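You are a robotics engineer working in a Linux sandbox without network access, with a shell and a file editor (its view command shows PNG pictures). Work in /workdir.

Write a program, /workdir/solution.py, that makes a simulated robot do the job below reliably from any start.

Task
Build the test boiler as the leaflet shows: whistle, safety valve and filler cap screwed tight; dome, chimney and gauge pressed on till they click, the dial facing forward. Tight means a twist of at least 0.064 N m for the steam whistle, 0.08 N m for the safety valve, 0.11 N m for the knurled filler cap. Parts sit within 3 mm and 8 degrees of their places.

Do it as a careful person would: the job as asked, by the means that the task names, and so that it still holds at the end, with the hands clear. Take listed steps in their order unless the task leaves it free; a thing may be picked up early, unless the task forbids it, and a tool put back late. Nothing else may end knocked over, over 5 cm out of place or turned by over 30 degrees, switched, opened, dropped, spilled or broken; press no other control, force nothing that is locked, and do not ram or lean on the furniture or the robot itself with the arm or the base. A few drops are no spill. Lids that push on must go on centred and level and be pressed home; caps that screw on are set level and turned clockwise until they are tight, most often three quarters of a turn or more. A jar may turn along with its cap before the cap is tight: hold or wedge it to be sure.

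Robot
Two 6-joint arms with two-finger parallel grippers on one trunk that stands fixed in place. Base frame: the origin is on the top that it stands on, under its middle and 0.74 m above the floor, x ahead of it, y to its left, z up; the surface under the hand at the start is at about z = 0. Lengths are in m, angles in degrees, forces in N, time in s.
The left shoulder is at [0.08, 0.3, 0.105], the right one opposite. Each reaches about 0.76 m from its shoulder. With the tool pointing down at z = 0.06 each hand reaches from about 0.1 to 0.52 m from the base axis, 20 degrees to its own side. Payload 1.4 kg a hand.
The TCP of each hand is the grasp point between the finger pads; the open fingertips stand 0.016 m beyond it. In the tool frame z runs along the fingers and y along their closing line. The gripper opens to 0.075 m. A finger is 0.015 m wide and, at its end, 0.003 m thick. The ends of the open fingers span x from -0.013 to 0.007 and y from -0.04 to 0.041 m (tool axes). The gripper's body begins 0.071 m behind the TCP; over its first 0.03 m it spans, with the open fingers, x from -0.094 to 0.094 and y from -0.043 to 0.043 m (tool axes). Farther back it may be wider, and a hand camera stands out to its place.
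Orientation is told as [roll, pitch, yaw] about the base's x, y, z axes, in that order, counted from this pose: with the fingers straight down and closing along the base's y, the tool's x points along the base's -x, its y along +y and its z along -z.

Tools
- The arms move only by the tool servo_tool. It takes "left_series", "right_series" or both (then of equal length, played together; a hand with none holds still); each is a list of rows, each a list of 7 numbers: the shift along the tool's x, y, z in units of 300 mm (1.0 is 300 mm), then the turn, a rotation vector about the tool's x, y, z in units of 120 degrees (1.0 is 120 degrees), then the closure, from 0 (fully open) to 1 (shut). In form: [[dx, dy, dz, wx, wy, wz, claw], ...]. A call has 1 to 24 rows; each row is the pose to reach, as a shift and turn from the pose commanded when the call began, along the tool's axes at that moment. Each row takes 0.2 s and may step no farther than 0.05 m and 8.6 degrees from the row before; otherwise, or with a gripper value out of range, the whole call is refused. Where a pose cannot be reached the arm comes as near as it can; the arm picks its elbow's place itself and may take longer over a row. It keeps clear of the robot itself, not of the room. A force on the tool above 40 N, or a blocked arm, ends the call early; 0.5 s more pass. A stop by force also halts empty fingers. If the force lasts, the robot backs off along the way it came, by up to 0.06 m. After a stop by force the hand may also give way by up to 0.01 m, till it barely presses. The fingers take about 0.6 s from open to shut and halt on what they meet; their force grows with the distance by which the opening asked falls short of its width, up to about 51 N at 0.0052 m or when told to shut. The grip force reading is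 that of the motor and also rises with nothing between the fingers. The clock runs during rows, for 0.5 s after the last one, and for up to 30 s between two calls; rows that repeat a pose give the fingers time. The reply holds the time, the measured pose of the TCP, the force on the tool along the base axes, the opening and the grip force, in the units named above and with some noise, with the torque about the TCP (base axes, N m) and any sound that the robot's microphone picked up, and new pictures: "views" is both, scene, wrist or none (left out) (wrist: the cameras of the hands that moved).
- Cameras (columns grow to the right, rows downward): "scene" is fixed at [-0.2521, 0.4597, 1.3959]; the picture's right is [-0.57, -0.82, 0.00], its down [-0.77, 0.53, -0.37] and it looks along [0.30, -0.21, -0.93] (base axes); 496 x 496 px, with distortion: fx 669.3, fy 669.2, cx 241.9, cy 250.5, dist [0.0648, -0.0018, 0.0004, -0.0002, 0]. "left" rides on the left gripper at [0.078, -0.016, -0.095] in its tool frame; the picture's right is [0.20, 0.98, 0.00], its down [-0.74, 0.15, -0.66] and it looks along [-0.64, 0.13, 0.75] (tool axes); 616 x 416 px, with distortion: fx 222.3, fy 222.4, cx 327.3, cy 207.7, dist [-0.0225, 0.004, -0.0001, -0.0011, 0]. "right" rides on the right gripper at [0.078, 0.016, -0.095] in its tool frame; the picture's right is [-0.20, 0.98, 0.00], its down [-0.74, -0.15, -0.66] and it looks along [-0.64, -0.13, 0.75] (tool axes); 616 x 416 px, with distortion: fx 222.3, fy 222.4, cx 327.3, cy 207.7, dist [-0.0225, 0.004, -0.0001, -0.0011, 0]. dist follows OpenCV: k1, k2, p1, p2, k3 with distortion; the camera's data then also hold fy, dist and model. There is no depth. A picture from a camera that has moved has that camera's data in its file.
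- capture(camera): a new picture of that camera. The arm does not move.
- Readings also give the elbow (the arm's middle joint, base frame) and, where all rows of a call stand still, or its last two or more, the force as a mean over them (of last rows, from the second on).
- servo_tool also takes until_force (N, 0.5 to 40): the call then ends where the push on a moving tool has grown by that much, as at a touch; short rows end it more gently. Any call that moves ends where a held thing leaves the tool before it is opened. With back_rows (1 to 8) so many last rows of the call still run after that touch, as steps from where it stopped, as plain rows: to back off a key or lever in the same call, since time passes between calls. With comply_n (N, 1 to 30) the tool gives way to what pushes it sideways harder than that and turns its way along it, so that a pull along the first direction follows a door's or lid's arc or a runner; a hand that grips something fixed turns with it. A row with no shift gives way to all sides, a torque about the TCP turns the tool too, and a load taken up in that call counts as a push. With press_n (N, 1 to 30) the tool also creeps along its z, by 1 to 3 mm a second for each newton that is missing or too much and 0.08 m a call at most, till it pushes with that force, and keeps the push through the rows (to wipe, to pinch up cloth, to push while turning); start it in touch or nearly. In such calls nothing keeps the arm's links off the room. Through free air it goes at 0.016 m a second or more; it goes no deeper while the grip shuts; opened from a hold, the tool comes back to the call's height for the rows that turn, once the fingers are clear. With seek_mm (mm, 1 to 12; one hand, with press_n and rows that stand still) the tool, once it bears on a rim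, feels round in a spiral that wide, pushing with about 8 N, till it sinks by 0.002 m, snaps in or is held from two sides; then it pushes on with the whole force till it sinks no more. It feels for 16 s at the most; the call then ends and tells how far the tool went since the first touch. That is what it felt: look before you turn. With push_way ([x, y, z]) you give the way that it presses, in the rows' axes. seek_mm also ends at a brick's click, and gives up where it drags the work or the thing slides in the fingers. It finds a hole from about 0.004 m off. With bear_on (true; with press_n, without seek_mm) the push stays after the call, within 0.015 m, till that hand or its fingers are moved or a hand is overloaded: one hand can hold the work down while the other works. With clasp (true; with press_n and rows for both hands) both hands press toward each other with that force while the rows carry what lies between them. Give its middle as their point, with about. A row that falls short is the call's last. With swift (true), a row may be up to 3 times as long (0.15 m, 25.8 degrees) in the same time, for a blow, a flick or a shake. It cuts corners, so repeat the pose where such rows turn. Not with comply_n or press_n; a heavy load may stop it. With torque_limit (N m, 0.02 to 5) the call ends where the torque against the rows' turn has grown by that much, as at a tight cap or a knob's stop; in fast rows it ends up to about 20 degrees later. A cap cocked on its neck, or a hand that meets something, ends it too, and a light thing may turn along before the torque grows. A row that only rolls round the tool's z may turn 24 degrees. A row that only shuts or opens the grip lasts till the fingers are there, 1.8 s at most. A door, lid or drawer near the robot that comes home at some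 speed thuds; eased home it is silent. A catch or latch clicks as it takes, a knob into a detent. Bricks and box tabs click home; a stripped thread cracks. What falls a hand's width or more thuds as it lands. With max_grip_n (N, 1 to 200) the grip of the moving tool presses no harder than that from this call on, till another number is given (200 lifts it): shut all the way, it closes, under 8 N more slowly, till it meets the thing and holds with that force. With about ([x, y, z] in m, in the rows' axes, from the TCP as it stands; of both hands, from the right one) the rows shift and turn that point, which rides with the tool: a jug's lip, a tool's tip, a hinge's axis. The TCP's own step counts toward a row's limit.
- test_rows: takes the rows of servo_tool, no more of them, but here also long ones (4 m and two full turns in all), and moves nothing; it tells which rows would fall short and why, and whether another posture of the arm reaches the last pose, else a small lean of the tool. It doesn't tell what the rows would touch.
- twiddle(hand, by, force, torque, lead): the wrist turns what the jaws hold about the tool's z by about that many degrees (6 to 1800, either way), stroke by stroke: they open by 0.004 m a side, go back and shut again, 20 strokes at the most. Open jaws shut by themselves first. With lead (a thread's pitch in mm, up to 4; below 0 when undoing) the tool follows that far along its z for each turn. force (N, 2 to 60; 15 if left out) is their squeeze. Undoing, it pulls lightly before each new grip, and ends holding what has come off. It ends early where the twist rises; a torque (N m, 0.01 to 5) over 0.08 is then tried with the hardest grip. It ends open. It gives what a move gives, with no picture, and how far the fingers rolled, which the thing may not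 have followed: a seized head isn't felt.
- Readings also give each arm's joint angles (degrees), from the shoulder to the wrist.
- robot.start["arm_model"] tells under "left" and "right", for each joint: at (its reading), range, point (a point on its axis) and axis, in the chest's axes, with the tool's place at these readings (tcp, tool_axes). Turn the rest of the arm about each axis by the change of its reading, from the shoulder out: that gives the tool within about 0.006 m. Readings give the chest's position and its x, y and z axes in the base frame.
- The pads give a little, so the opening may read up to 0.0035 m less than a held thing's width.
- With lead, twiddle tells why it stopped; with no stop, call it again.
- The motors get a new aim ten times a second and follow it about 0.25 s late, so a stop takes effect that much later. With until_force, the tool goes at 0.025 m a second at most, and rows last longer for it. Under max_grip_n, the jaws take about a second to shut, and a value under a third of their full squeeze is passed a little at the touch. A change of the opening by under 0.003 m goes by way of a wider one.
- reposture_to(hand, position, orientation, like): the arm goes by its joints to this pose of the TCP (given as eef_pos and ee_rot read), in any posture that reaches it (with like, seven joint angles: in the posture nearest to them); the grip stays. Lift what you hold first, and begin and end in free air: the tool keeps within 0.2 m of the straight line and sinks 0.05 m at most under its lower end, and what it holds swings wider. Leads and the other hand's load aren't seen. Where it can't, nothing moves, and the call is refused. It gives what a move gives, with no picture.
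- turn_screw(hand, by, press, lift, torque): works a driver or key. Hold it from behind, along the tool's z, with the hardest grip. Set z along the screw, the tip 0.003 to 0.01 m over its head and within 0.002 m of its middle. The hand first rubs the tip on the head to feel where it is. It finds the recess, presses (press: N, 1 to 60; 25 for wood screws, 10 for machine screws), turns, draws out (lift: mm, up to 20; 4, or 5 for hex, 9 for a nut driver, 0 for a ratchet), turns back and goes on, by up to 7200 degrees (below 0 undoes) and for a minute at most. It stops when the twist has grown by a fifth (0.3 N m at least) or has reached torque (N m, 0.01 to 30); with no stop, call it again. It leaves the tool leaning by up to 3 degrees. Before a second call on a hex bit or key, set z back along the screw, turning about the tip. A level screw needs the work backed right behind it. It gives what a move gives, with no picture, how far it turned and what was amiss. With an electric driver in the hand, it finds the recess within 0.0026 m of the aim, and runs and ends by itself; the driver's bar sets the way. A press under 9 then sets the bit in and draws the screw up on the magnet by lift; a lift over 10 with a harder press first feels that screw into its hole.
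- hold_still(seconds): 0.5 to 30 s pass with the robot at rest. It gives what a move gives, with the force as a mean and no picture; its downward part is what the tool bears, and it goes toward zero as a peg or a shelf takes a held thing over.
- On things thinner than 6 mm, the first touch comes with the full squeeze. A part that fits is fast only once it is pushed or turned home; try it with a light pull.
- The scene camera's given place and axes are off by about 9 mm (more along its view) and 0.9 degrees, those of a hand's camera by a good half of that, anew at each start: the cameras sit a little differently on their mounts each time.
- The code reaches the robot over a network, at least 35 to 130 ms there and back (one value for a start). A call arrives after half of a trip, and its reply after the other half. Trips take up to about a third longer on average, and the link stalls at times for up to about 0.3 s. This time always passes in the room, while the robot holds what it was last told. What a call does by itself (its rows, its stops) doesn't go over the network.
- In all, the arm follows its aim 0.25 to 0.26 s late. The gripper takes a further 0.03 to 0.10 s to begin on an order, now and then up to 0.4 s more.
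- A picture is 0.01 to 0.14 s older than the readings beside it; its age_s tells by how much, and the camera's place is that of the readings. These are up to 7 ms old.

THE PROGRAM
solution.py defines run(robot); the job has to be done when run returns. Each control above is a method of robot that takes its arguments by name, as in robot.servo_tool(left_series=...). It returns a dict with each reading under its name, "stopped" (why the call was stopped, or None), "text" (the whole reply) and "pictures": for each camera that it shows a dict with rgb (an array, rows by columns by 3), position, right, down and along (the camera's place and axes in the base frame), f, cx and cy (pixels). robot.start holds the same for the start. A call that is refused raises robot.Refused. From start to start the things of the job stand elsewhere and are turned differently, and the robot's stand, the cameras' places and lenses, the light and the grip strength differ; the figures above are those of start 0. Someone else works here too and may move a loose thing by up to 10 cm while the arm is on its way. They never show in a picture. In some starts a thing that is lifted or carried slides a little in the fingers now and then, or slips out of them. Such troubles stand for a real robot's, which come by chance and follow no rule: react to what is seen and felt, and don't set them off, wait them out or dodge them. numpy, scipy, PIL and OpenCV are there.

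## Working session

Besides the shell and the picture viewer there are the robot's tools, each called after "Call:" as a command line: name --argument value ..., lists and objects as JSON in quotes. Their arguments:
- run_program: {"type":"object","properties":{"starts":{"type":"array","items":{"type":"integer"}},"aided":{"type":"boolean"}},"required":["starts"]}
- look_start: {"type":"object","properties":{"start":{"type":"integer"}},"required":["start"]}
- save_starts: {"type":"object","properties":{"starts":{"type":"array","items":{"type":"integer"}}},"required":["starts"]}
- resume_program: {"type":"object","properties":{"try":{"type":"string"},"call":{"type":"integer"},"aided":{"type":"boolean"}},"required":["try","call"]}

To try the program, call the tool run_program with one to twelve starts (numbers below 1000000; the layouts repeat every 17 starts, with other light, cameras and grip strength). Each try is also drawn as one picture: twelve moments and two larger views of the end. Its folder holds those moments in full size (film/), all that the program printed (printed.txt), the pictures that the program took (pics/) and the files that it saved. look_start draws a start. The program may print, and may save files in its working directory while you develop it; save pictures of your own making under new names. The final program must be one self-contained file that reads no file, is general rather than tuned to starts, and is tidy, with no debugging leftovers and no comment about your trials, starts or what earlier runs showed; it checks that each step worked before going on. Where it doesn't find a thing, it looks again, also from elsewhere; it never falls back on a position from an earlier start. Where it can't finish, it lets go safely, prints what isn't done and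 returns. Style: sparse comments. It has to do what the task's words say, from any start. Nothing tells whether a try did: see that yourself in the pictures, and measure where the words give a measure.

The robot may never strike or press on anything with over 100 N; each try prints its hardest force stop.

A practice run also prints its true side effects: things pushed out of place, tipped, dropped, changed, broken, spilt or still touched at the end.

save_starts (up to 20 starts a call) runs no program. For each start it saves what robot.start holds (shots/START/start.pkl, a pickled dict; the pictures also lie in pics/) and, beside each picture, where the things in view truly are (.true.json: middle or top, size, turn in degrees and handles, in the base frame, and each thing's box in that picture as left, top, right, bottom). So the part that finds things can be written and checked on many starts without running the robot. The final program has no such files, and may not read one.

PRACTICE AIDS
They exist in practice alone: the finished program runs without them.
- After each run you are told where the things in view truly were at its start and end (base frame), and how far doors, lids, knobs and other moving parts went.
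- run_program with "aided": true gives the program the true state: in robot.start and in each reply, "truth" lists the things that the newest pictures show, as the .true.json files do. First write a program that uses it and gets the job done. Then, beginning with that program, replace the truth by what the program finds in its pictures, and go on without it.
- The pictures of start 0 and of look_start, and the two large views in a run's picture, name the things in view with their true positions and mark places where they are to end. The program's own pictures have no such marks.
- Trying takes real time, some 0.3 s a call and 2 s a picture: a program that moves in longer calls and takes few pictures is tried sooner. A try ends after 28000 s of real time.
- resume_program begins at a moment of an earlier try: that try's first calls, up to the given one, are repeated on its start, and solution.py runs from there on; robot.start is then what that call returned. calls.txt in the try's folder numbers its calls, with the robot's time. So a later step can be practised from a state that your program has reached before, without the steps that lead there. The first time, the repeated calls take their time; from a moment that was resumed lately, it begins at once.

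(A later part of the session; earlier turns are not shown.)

View /workdir/runs/037_start175/film.png

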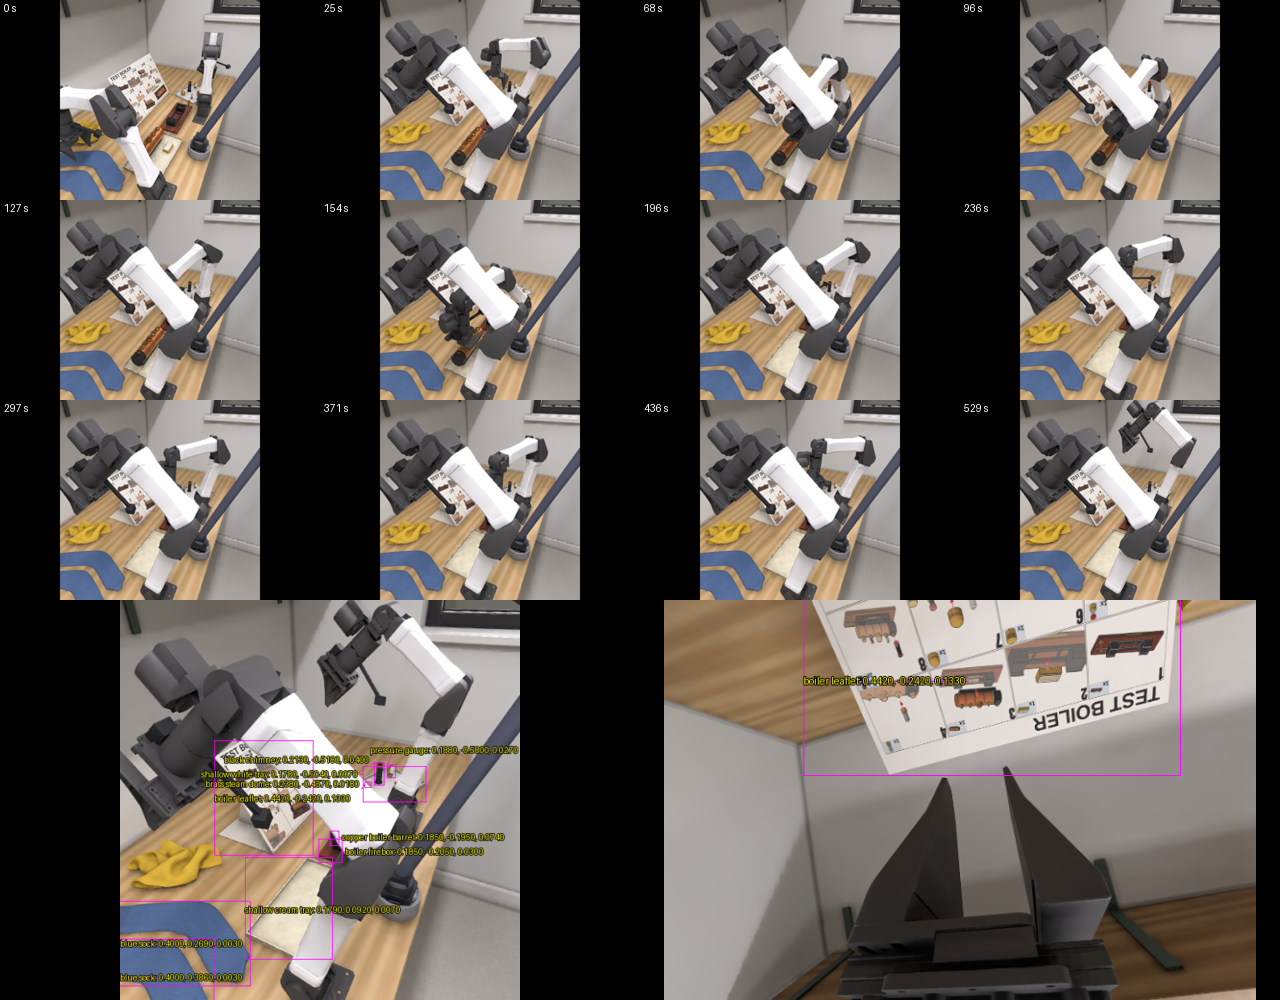

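```bash
cd /workdir; ls; wc -l src/*
```

```text
build.sh
dev
final_037.py
pics
runs
shots
solution.py
src
src_033
src_035
src_037
start0
tools_tab.py
v
   268 src/a_shapes.py
   279 src/b_vision.py
   340 src/c_world.py
   363 src/d_arm.py
   110 src/e_space.py
   142 src/f_parts.py
    78 src/g_righting.py
   455 src/h_step.py
   289 src/i_job.py
  2324 total
```

```bash
cd /workdir; cat src/h_step.py
```

```text
# ---------------------------------------------------------------- one part, from where it stands to its seat

# Where to try next after landing on the rim, along the tool's x and y: the camera is least sure along x.
PROBES = np.array([(0, 0), (0, 0), (1, 0), (-1, 0), (0, 1), (0, -1), (1.9, .6), (-1.9, -.6), (.6, -1.9), (-.6, 1.9),
                   (1.5, -1.4), (-1.5, 1.4)]) * MM
SLIDE = spread((4, .15, 4.5), (.3, 4.5, .5))
SHOVE = spread((8, 8, .3), (.1, .1, 8))
SHOULDER, PRESS = np.eye(6)[1], 16


class Step:
    def __init__(self, job, part, plan, stopover):
        self.job, self.world, self.part, self.stopover = job, job.world, part, stopover
        self.thing, self.base = job.things[part.name], job.things[part.base]
        self.arm, self.grasp, self.contact, self.spin = plan.arm, plan.grasp, plan.contact, plan.spin
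        self.side, self.width = plan.side, plan.side.width
        self.righting, self.reviewed, self.turned = self.thing.fallen, False, 0.
        self.home = stopover if self.righting else job.homes[part.name]

    def seat(self):
        return self.base.pose @ self.part.seat @ turn(z=self.spin)

    def target(self, height, aside=(0, 0)):
        """The tool's pose that puts the held thing this high over its seat."""
        tool = above(self.seat(), height) @ inv(self.thing.local)
        return shift(*(level(tool)[:2, :2] @ aside)) @ tool

    def offset(self):
        return between(self.seat(), self.thing.pose)

    def photograph(self):
        """Takes a picture; the first one at a place also shows whether anything there has been moved."""
        self.arm.look()
        if not self.reviewed:
            self.reviewed = True
            self.job.review(self.arm.view)

    def look(self):
        self.photograph()
        fits = [self.world.spot(self.arm.view, thing) for thing in (*self.job.works, self.thing)]
        dbg(self, 'look', fs(fits), 'off', vec(self.offset()), tru(self), 'hand', vec(untwist(self.thing.local @ self.grasp)) if self.arm.load else '')  #DBG
        if fits[0].shown > .6 and not any(fit.good for fit in fits[:-1]):
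            self.job.works[0].lost = True
            raise Trouble('the firebox is not where it was')
        if self.arm.load and not fits[-1].good:
            raise Trouble(f'the {self.part.name} has shifted in the fingers')
        return fits

    def approach(self, goal, look):
        """Enters a tight place by the way that leads out of it, correcting by sight."""
        arm, start = self.arm, goal()
        q = arm.posture(start, DEG)
        if q is None or arm.own_room(q) < 0:
            raise Trouble(f'the {arm.name} arm cannot reach its goal')
        space = Space(arm, arm.gap, arm.load)
        way, q = space.exit(start, q)
        self.job.travel(arm, q)
        for stretch in (way[-2:2:-1], way[2::-1]):
            if stretch:
                look()
                arm.move(*(goal() @ inv(start) @ T for T in stretch))

    # ---- taking

    def taking(self):
        return (self.thing.pose if self.righting else level(self.thing.pose)) @ self.grasp

    def sight(self):
        self.photograph()
        before = self.thing.pose
        fit = self.world.spot(self.arm.view, self.thing)
        dbg(self, 'sight', fs([fit]), vec(between(self.arm.pose, self.taking())), tru(self))  #DBG
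        self.thing.lost = not fit.good
        if not fit.good or fit.jolted and norm((self.thing.pose - before)[:2, 3]) > 6 * MM:
            raise Trouble(f'the {self.part.name} is not where it was')

    def fetch(self):
        arm, thing = self.arm, self.thing
        arm.grip(opening_for(self.width))
        thing.jolt = doubts(SHOVE, pose(thing.pose[:3, :3].T, thing.shape.bounds.mean(0)))
        self.approach(self.taking, self.sight)
        self.sight()
        if self.part.torque and not self.righting:
            self.orient()
        if arm.miss(self.taking()) > 1.5 * MM:
            arm.settle(self.taking(), 1.5 * MM)
            self.sight()
        arm.grip(0, self.part.force)
        if abs(arm.gap - self.width) > 5 * MM:
            arm.grip(opening_for(self.width))
            thing.lost = True
            raise Trouble(f'the {self.part.name} is not between the fingers')
        if thing.parent is None and not self.righting:
            self.home = level(thing.pose)
        thing.attach(arm)
        arm.load, arm.held, thing.jolt = thing, arm.gap, None
        thing.loosen(np.where(self.side.play < ANY, spread(3, 2.5), spread(.3, .5)), self.contact)
        self.world.assume(arm, thing, inv(self.grasp) @ self.contact, self.side.play, self.contact)
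        arm.look(thing)
        dbg(self, 'held', fs(arm.fits), vec(untwist(thing.local @ self.grasp)), tru(self), 'swell %.3f' % thing.swell.value)  #DBG
        thing.jolt = doubts(SLIDE + spread(0, (0 if self.side.rights else 2, 0, 0)), self.contact)
        thing.steady, self.reviewed = True, False
        arm.push = np.array([0, 0, self.part.weight])
        self.job.leave(arm)
        slid = arm.look(thing)[0].jolted
        dbg(self, 'lifted', fs(arm.fits), vec(untwist(thing.local @ self.grasp)), tru(self))  #DBG
        if slid:
            self.job.leave(arm)

    def orient(self):
        before = self.thing.local
        self.arm.orient(self.thing)
        change = inv(self.thing.local) @ before
        self.grasp, self.contact = change @ self.grasp, change @ self.contact
        self.spin -= heading(change)

    def release(self, parent, opening):
        arm, thing = self.arm, self.thing
        thing.attach(parent)
        thing.loosen(spread(.5, .7))
        thing.jolt, thing.steady, arm.load = doubts(spread(3, 3)), False, None
        if arm.push.any():
            arm.push = np.zeros(3)
            arm.drive([arm.q], free=False)
        arm.grip(min(opening, FULL_GAP))

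    def let_go(self):
        self.release(self.base, self.width + self.part.release)
        self.thing.ground = 'wood'

    def put_back(self):
        arm, thing = self.arm, self.thing
        self.job.leave(arm)
        self.approach(lambda: above(self.home, 5 * MM) @ inv(thing.local), lambda: arm.look(thing))
        arm.push = np.zeros(3)
        arm.move(above(self.home, -3 * MM) @ inv(thing.local), pace=.1, free=False)
        self.release(None, opening_for(self.width))
        thing.forget(self.home, spread((4, 4, 1), (.1, .1, 4)))
        thing.ground, thing.lost = 'tray', self.righting

    def fix(self):
        """Takes in that the part sits in its seat."""
        self.thing.jolt = None
        self.thing.forget(self.part.seat @ turn(z=self.spin), spread((.4, .4, .15), (.1, .1, .2)), self.base)

    # ---- finding the seat

    def bring(self):
        self.approach(lambda: self.target(self.part.depth + 6 * MM), self.look)
        self.look()
        if Space(self.arm, self.arm.gap, without=[self.thing]).room_at(self.target(0)) < 0:
            raise Trouble(f'the hand has no room to set the {self.part.name}')

    def align(self, joints, within):
        """Brings the held thing to where these joint angles would have it."""
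        arm = self.arm
        for _ in range(3):
            if arm.miss(arm.bent(joints(), np.zeros(6))[0]) > 3 * MM:
                arm.follow([joints()], free=False)
            arm.dither(joints())
            self.look()
            off = between(self.thing.pose, arm.bent(joints(), np.zeros(6))[0] @ self.thing.local)
            dbg(self, 'align', vec(off))  #DBG
            if norm(off[:2]) < within:
                return

    def lever(self, q):
        """How far the held thing rises as the shoulder turns."""
        T, J = self.arm.bent(q, self.arm.slack)
        return T[2, :3] @ (J[:3, 1] + np.cross(J[3:, 1], self.thing.local[:3, 3]))

    def dip(self, aside, over, within):
        """Lowers the part on to the seat's rim by the shoulder alone, so that no other joint's friction turns it aside."""
        arm, lever = self.arm, self.lever

        def joints(height):
            q = arm.need(self.target(self.part.depth, aside))
            return q + SHOULDER * height / lever(q)

        self.align(lambda: joints(over), within)
        fall = joints(-5.5 * MM - 3 * lever(arm.q) ** 2 / STIFFNESS[1]) - joints(max(over, self.offset()[2] - self.part.depth))
        arm.drive([arm.q + fall * k / 6 for k in range(1, 7)], free=False)
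        dbg(self, 'dipped', np.array(aside) / MM, vec(self.offset()), arm.reply[arm.name + '_eef_pos'], arm.heard)  #DBG
        return self.offset()[2] - self.part.depth

    def lift(self, height):
        arm, rise = self.arm, height - self.offset()[2]
        if arm.solve(above(arm.pose, rise), arm.q) is None:
            arm.drive([arm.q + SHOULDER * rise / self.lever(arm.q)], free=False)
        else:
            arm.move(above(arm.pose, rise), pace=.2, free=False)

    def touch_rim(self, give):
        """Takes in that the part stands on the rim: the touch tells the depth that one camera cannot."""
        self.thing.loosen_depth(self.arm.camera)
        rim = above(self.part.seat @ turn(z=self.spin), self.part.depth - give)
        self.world.assume(self.base, self.thing, rim, spread((ANY, ANY, .4), ANY))
        dbg(self, 'sounded', vec(self.offset()), tru(self))  #DBG

    def sound(self):
        """Stands the part on the rim beside its seat, and tells the joint angles there."""
        for _ in range(2):
            felt = self.dip(np.array([4, 4] if self.part.foot else [0, 4.5]) * MM, 5 * MM, 1.2 * MM)
            self.touch_rim(.5 * MM)
            touch = self.arm.q
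            self.lift(self.part.depth + 4 * MM)
            if abs(felt) < 4 * MM:
                break
        return touch

    def sunk(self, touch):
        """How far the held thing is below where it was at these joint angles."""
        return (self.arm.bent(touch, self.arm.slack)[0] @ self.thing.local)[2, 3] - self.thing.pose[2, 3]

    def enter(self):
        """Lowers the fitting till it sinks farther than where it stood on the top of its stud."""
        self.bring()
        touches = [self.sound()]
        for aside in PROBES:
            self.dip(aside, 3 * MM, .4 * MM)
            dbg(self, 'sunk', np.array([self.sunk(t) for t in touches]) / MM)  #DBG
            if max(map(self.sunk, touches)) > .45 * self.part.free:
                return
            touches.append(self.arm.q)
            self.lift(self.part.depth + 3 * MM)
        raise Trouble(f'the {self.part.name} does not go on its stud')

    # ---- parts that lie in their seats

    def tipped(self, corner, roll, pitch, height, inside):
        """The tool's pose with one corner of the foot lowest, at these fractions of the lips' height and the leeway."""
        foot = self.part.foot
        pivot = shift(*corner * foot.half)
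        tilt = pivot @ turn(x=-corner[1] * roll * DEG) @ turn(y=corner[0] * pitch * foot.pitch * DEG) @ inv(pivot)
        return self.seat() @ shift(*(-corner * inside * foot.leeway), height * self.part.depth) @ tilt @ inv(self.thing.local)

    def tip_in(self):
        """Puts a corner in first and slides it to the lips, which then guide the rest."""
        arm, space = self.arm, Space(self.arm, self.arm.gap, without=[self.thing])
        ways = [(np.array([x, y]), roll) for x in (1, -1) for y in (1, -1) for roll in (10, 7)]
        corner, roll = max(ways, key=lambda way: way[1] * ease(space, [self.tipped(*way, 1, z, 1) for z in (.3, 2.3)], 6 * MM))
        dbg(self, 'corner', corner, roll)  #DBG
        if self.part.weight:
            self.approach(lambda: self.tipped(corner, roll, 1, 2, 1), self.look)
        else:
            arm.move(self.tipped(corner, roll, 1, 1.6, 1), pace=.4, free=False)
        self.look()
        arm.move(*(self.tipped(corner, roll, 1, z, 1) for z in (1.3, .4)), pace=.1, free=False)
        dbg(self, 'corner in', vec(self.offset()))  #DBG
        arm.move(*(self.tipped(corner, roll, pitch, .4, (-1, 1)) for pitch in (1, 0)), pace=.07, free=False)
        dbg(self, 'edge in', vec(self.offset()))  #DBG
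        arm.move(self.tipped(corner, roll, 0, .4, (0, -.8)), pace=.07, free=False)
        dbg(self, 'side', vec(self.offset()))  #DBG
        arm.push[:2] = self.part.weight / 2 * corner[1] * self.seat()[:2, 1]
        arm.move(*(self.tipped(corner, 0, 0, z, (0, -.4)) for z in (.3, -.15)), pace=.1, free=False)
        dbg(self, 'level', vec(self.offset()))  #DBG
        arm.push[:2] = 0
        arm.move(self.target(-1.5 * MM), pace=.1, free=False)

    def lies_home(self):
        off = self.offset()
        return (abs(off[:2]) < self.part.foot.leeway + 2 * MM).all() and \
            off[2] + abs(off[[4, 3]]) @ self.part.foot.half < .65 * self.part.depth

    def lay(self):
        for _ in range(3):
            if not self.part.weight:
                self.bring()
                self.sound()
            self.tip_in()
            self.look()
            if self.lies_home():
                break
            self.lift(self.part.depth + 6 * MM)
        else:
            raise Trouble(f'the {self.part.name} does not go into its seat')
        self.let_go()
        self.job.leave(self.arm)
        self.fix()
        self.thing.jolt = doubts(spread(3, 4))
        fit = self.look()[-1]
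        if not fit.good or fit.jolted and not self.lies_home():
            self.thing.lost = not fit.good
            raise Trouble(f'the {self.part.name} does not lie in its seat')
        self.thing.jolt = None

    # ---- fittings that screw on

    def astride(self, yaw):
        """The tool's pose around the fitting as it stands on its stud."""
        return self.base.pose @ self.part.seat @ shift(z=self.proud()) @ turn(z=yaw) @ self.grasp

    def proud(self):
        return max(self.part.thread - self.turned * self.part.lead, 0)

    def sweep(self, margin):
        """The ends of the widest stroke that leaves the hand this much room, or as much as it has at the start."""
        arm, space = self.arm, Space(self.arm, self.width + self.part.release, without=[self.thing])

        def room(yaw):
            goals = [above(self.astride(yaw), height - self.proud()) for height in (0, 5 * MM)]
            joints = [arm.posture(goal, 3 * DEG) for goal in goals]
            if any(q is None for q in joints):
                return -np.inf
            return min(*map(space.room_at, goals), *(arm.own_room(q) - SELF_MARGIN for q in joints))

        ends, margin = [self.spin, self.spin], min(margin, room(self.spin) - .5 * MM)
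        for _ in range(14 * (margin > -5 * MM)):
            for k, step in enumerate((-10 * DEG, 10 * DEG)):
                if ends[1] - ends[0] < 155 * DEG and room(ends[k] + 1.5 * step) > margin:
                    ends[k] += step
        return ends

    def plan_strokes(self, margin):
        """Picks the grasp for turning, upright unless a lean gives far wider strokes, and tells their ends."""
        ways = []
        for lean in (0, -10, -20):
            self.grasp = self.part.grasp(self.contact, lean)
            ends = self.sweep(margin)
            if np.ptp(ends) > 25 * DEG:
                ways.append((np.ptp(ends) + 5 * lean * DEG, lean, ends))
        if not ways:
            raise Trouble(f'the hand has no room to turn the {self.part.name}')
        _, lean, ends = max(ways)
        self.grasp = self.part.grasp(self.contact, lean)
        dbg(self, 'strokes', [(w[1], round(np.ptp(w[2]) / DEG)) for w in ways])  #DBG
        return ends

    def stroke(self, angle):
        """Turns the fitting clockwise about its stud and tells the twist that is left at the end."""
        axis, start = self.base.pose @ self.part.seat, self.arm.pose
        turns = np.linspace(0, -angle, int(angle / (7.5 * DEG)) + 2)[1:]
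        self.arm.move(*(axis @ shift(z=t * self.part.lead) @ turn(z=t) @ inv(axis) @ start for t in turns), pace=1.3, free=False)
        self.turned += angle
        return self.arm.moment[2]

    def tighten(self, low, high):
        """Turns stroke by stroke, till the fingers have twice slipped on it with ample twist."""
        arm, yaw, twists, firm = self.arm, self.spin, [], 0
        dbg(self, 'sweep', round(low / DEG), round(yaw / DEG), round(high / DEG))  #DBG
        while firm < 2:
            if self.turned > 2 * TURNS * 2 * np.pi:
                raise Trouble(f'the {self.part.name} does not come tight')
            if not arm.load:
                self.thing.local = self.part.seat @ shift(z=self.proud())
                wanted = 0 if firm else TURNS * 2 * np.pi - self.turned
                start, yaw = yaw, min(low + max(wanted, 0) + 45 * DEG, high)
                arm.move(*map(self.astride, np.linspace(start, yaw, int(abs(yaw - start) / (7.5 * DEG)) + 2)[1:]), pace=1.3)
                if len(twists) in (0, 1, 2, 5):
                    arm.look(*self.job.works)
                    dbg(self, 'back', fs(arm.fits), vec(between(arm.pose, self.astride(yaw))), tru(self))  #DBG
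                arm.settle(self.astride(yaw), 2 * MM)
                arm.grip(0, self.part.force)
                if abs(arm.gap - self.width) > 5 * MM:
                    arm.grip(self.width + self.part.release)
                    self.thing.lost = True
                    raise Trouble(f'the {self.part.name} has come off its stud')
            twists.append(self.stroke(yaw - low))
            yaw = low
            tight = twists[-1] - min(np.median(twists[:5]), .08) > 1.35 * self.part.torque
            firm = firm + 1 if tight and self.turned > (TURNS - .2) * 2 * np.pi else 0
            dbg(self, 'stroke', round(self.turned / DEG), arm.moment, ((arm.aim - arm.q) / DEG).round(2)[5], firm, extra(arm.reply))  #DBG
            self.let_go() if arm.load else arm.grip(self.width + self.part.release)

    def screw(self):
        arm = self.arm
        self.enter()
        arm.move(self.target(self.part.thread - 1.5 * MM), pace=.06, free=False)
        ends = self.plan_strokes(6 * MM)
        if norm(untwist(self.thing.local @ self.grasp) / spread(4, 6)) > 1 or self.spin - ends[0] < 15 * DEG:
            self.let_go()
        for margin in (9 * MM, 12 * MM, None):
            try:
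                self.tighten(*ends)
                break
            except (Stopped, Slipped):
                self.let_go() if arm.load else arm.grip(self.width + self.part.release)
                self.job.leave(arm)
                if margin is None:
                    raise Hopeless(f'the {self.part.name} cannot be turned home')
                self.approach(lambda: self.astride(self.spin), lambda: arm.look(*self.job.works))
                ends = self.plan_strokes(margin)
        if 'crack' in arm.heard:
            raise Hopeless(f'the thread of the {self.part.name} is stripped')
        self.fix()
        self.job.leave(arm)

    # ---- fittings that click on

    def clicked(self):
        sounds = [sound for sound in self.arm.heard if sound in ('snap', 'click', 'pop')]
        return bool(sounds) and sounds[-1] != 'pop'

    def straighten(self):
        """Stands the fitting upright on its stud, as far as the arm can, for the shoulder has tilted it."""
        arm, tilt = self.arm, self.offset() * [0, 0, 0, 1, 1, 0]
        for share in (1, .6) if norm(tilt) > 2.5 * DEG else ():
            goal = self.thing.pose @ twist(-share * tilt) @ inv(self.thing.local)
            if arm.solve(goal, arm.q) is not None:
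                arm.move(goal, pace=.3, free=False)
                dbg(self, 'straightened', share, vec(self.offset()), arm.heard)  #DBG
                return

    def press(self):
        arm = self.arm
        self.bring()
        arm.heard.clear()
        for k, aside in enumerate(PROBES * (1.2 if self.part.name == 'gauge' else 1.8)):
            self.dip(aside, 3 * MM, .7 * MM)
            for _ in range(3):
                if not self.clicked() and self.offset()[2] < .45 * self.part.depth:
                    self.straighten()
                height, home = self.offset()[2], self.clicked()
                arm.bear_down(PRESS)
                dbg(self, 'press', vec(self.offset()), arm.moment, arm.heard)  #DBG
                missed = self.offset()[2] < -6 * MM
                if home or missed or height - self.offset()[2] < MM:
                    break
            arm.relax()
            if self.clicked():
                break
            if missed:
                self.job.works[0].lost = True
                raise Trouble(f'the {self.part.name} has met no stud')
            if k < 2 and self.offset()[2] > .45 * self.part.depth:
                self.touch_rim(.8 * MM)
            self.lift(self.part.depth + 3 * MM)
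        else:
            raise Trouble(f'the {self.part.name} does not click')
        self.let_go()
        self.fix()
        self.job.leave(arm)
        self.thing.loosen(spread(0, (0, 0, 4)))
        self.look()
        if not self.clicked() or self.thing.period and abs(self.offset()[5]) > 6 * DEG:
            raise Trouble(f'the {self.part.name} does not sit as it should')

    def carry_out(self):
        """Tells whether the part is now in its seat, and not just at a stopover."""
        self.fetch()
        if self.stopover is not None:
            self.home = self.stopover
            self.put_back()
            self.job.recover()
            return False
        save(self.arm.robot, (self.job, self), self.thing.name + '_held')  #DBG
        if self.part.torque:
            self.screw()
        elif self.part.clicks:
            self.press()
        else:
            self.lay()
        return True
```

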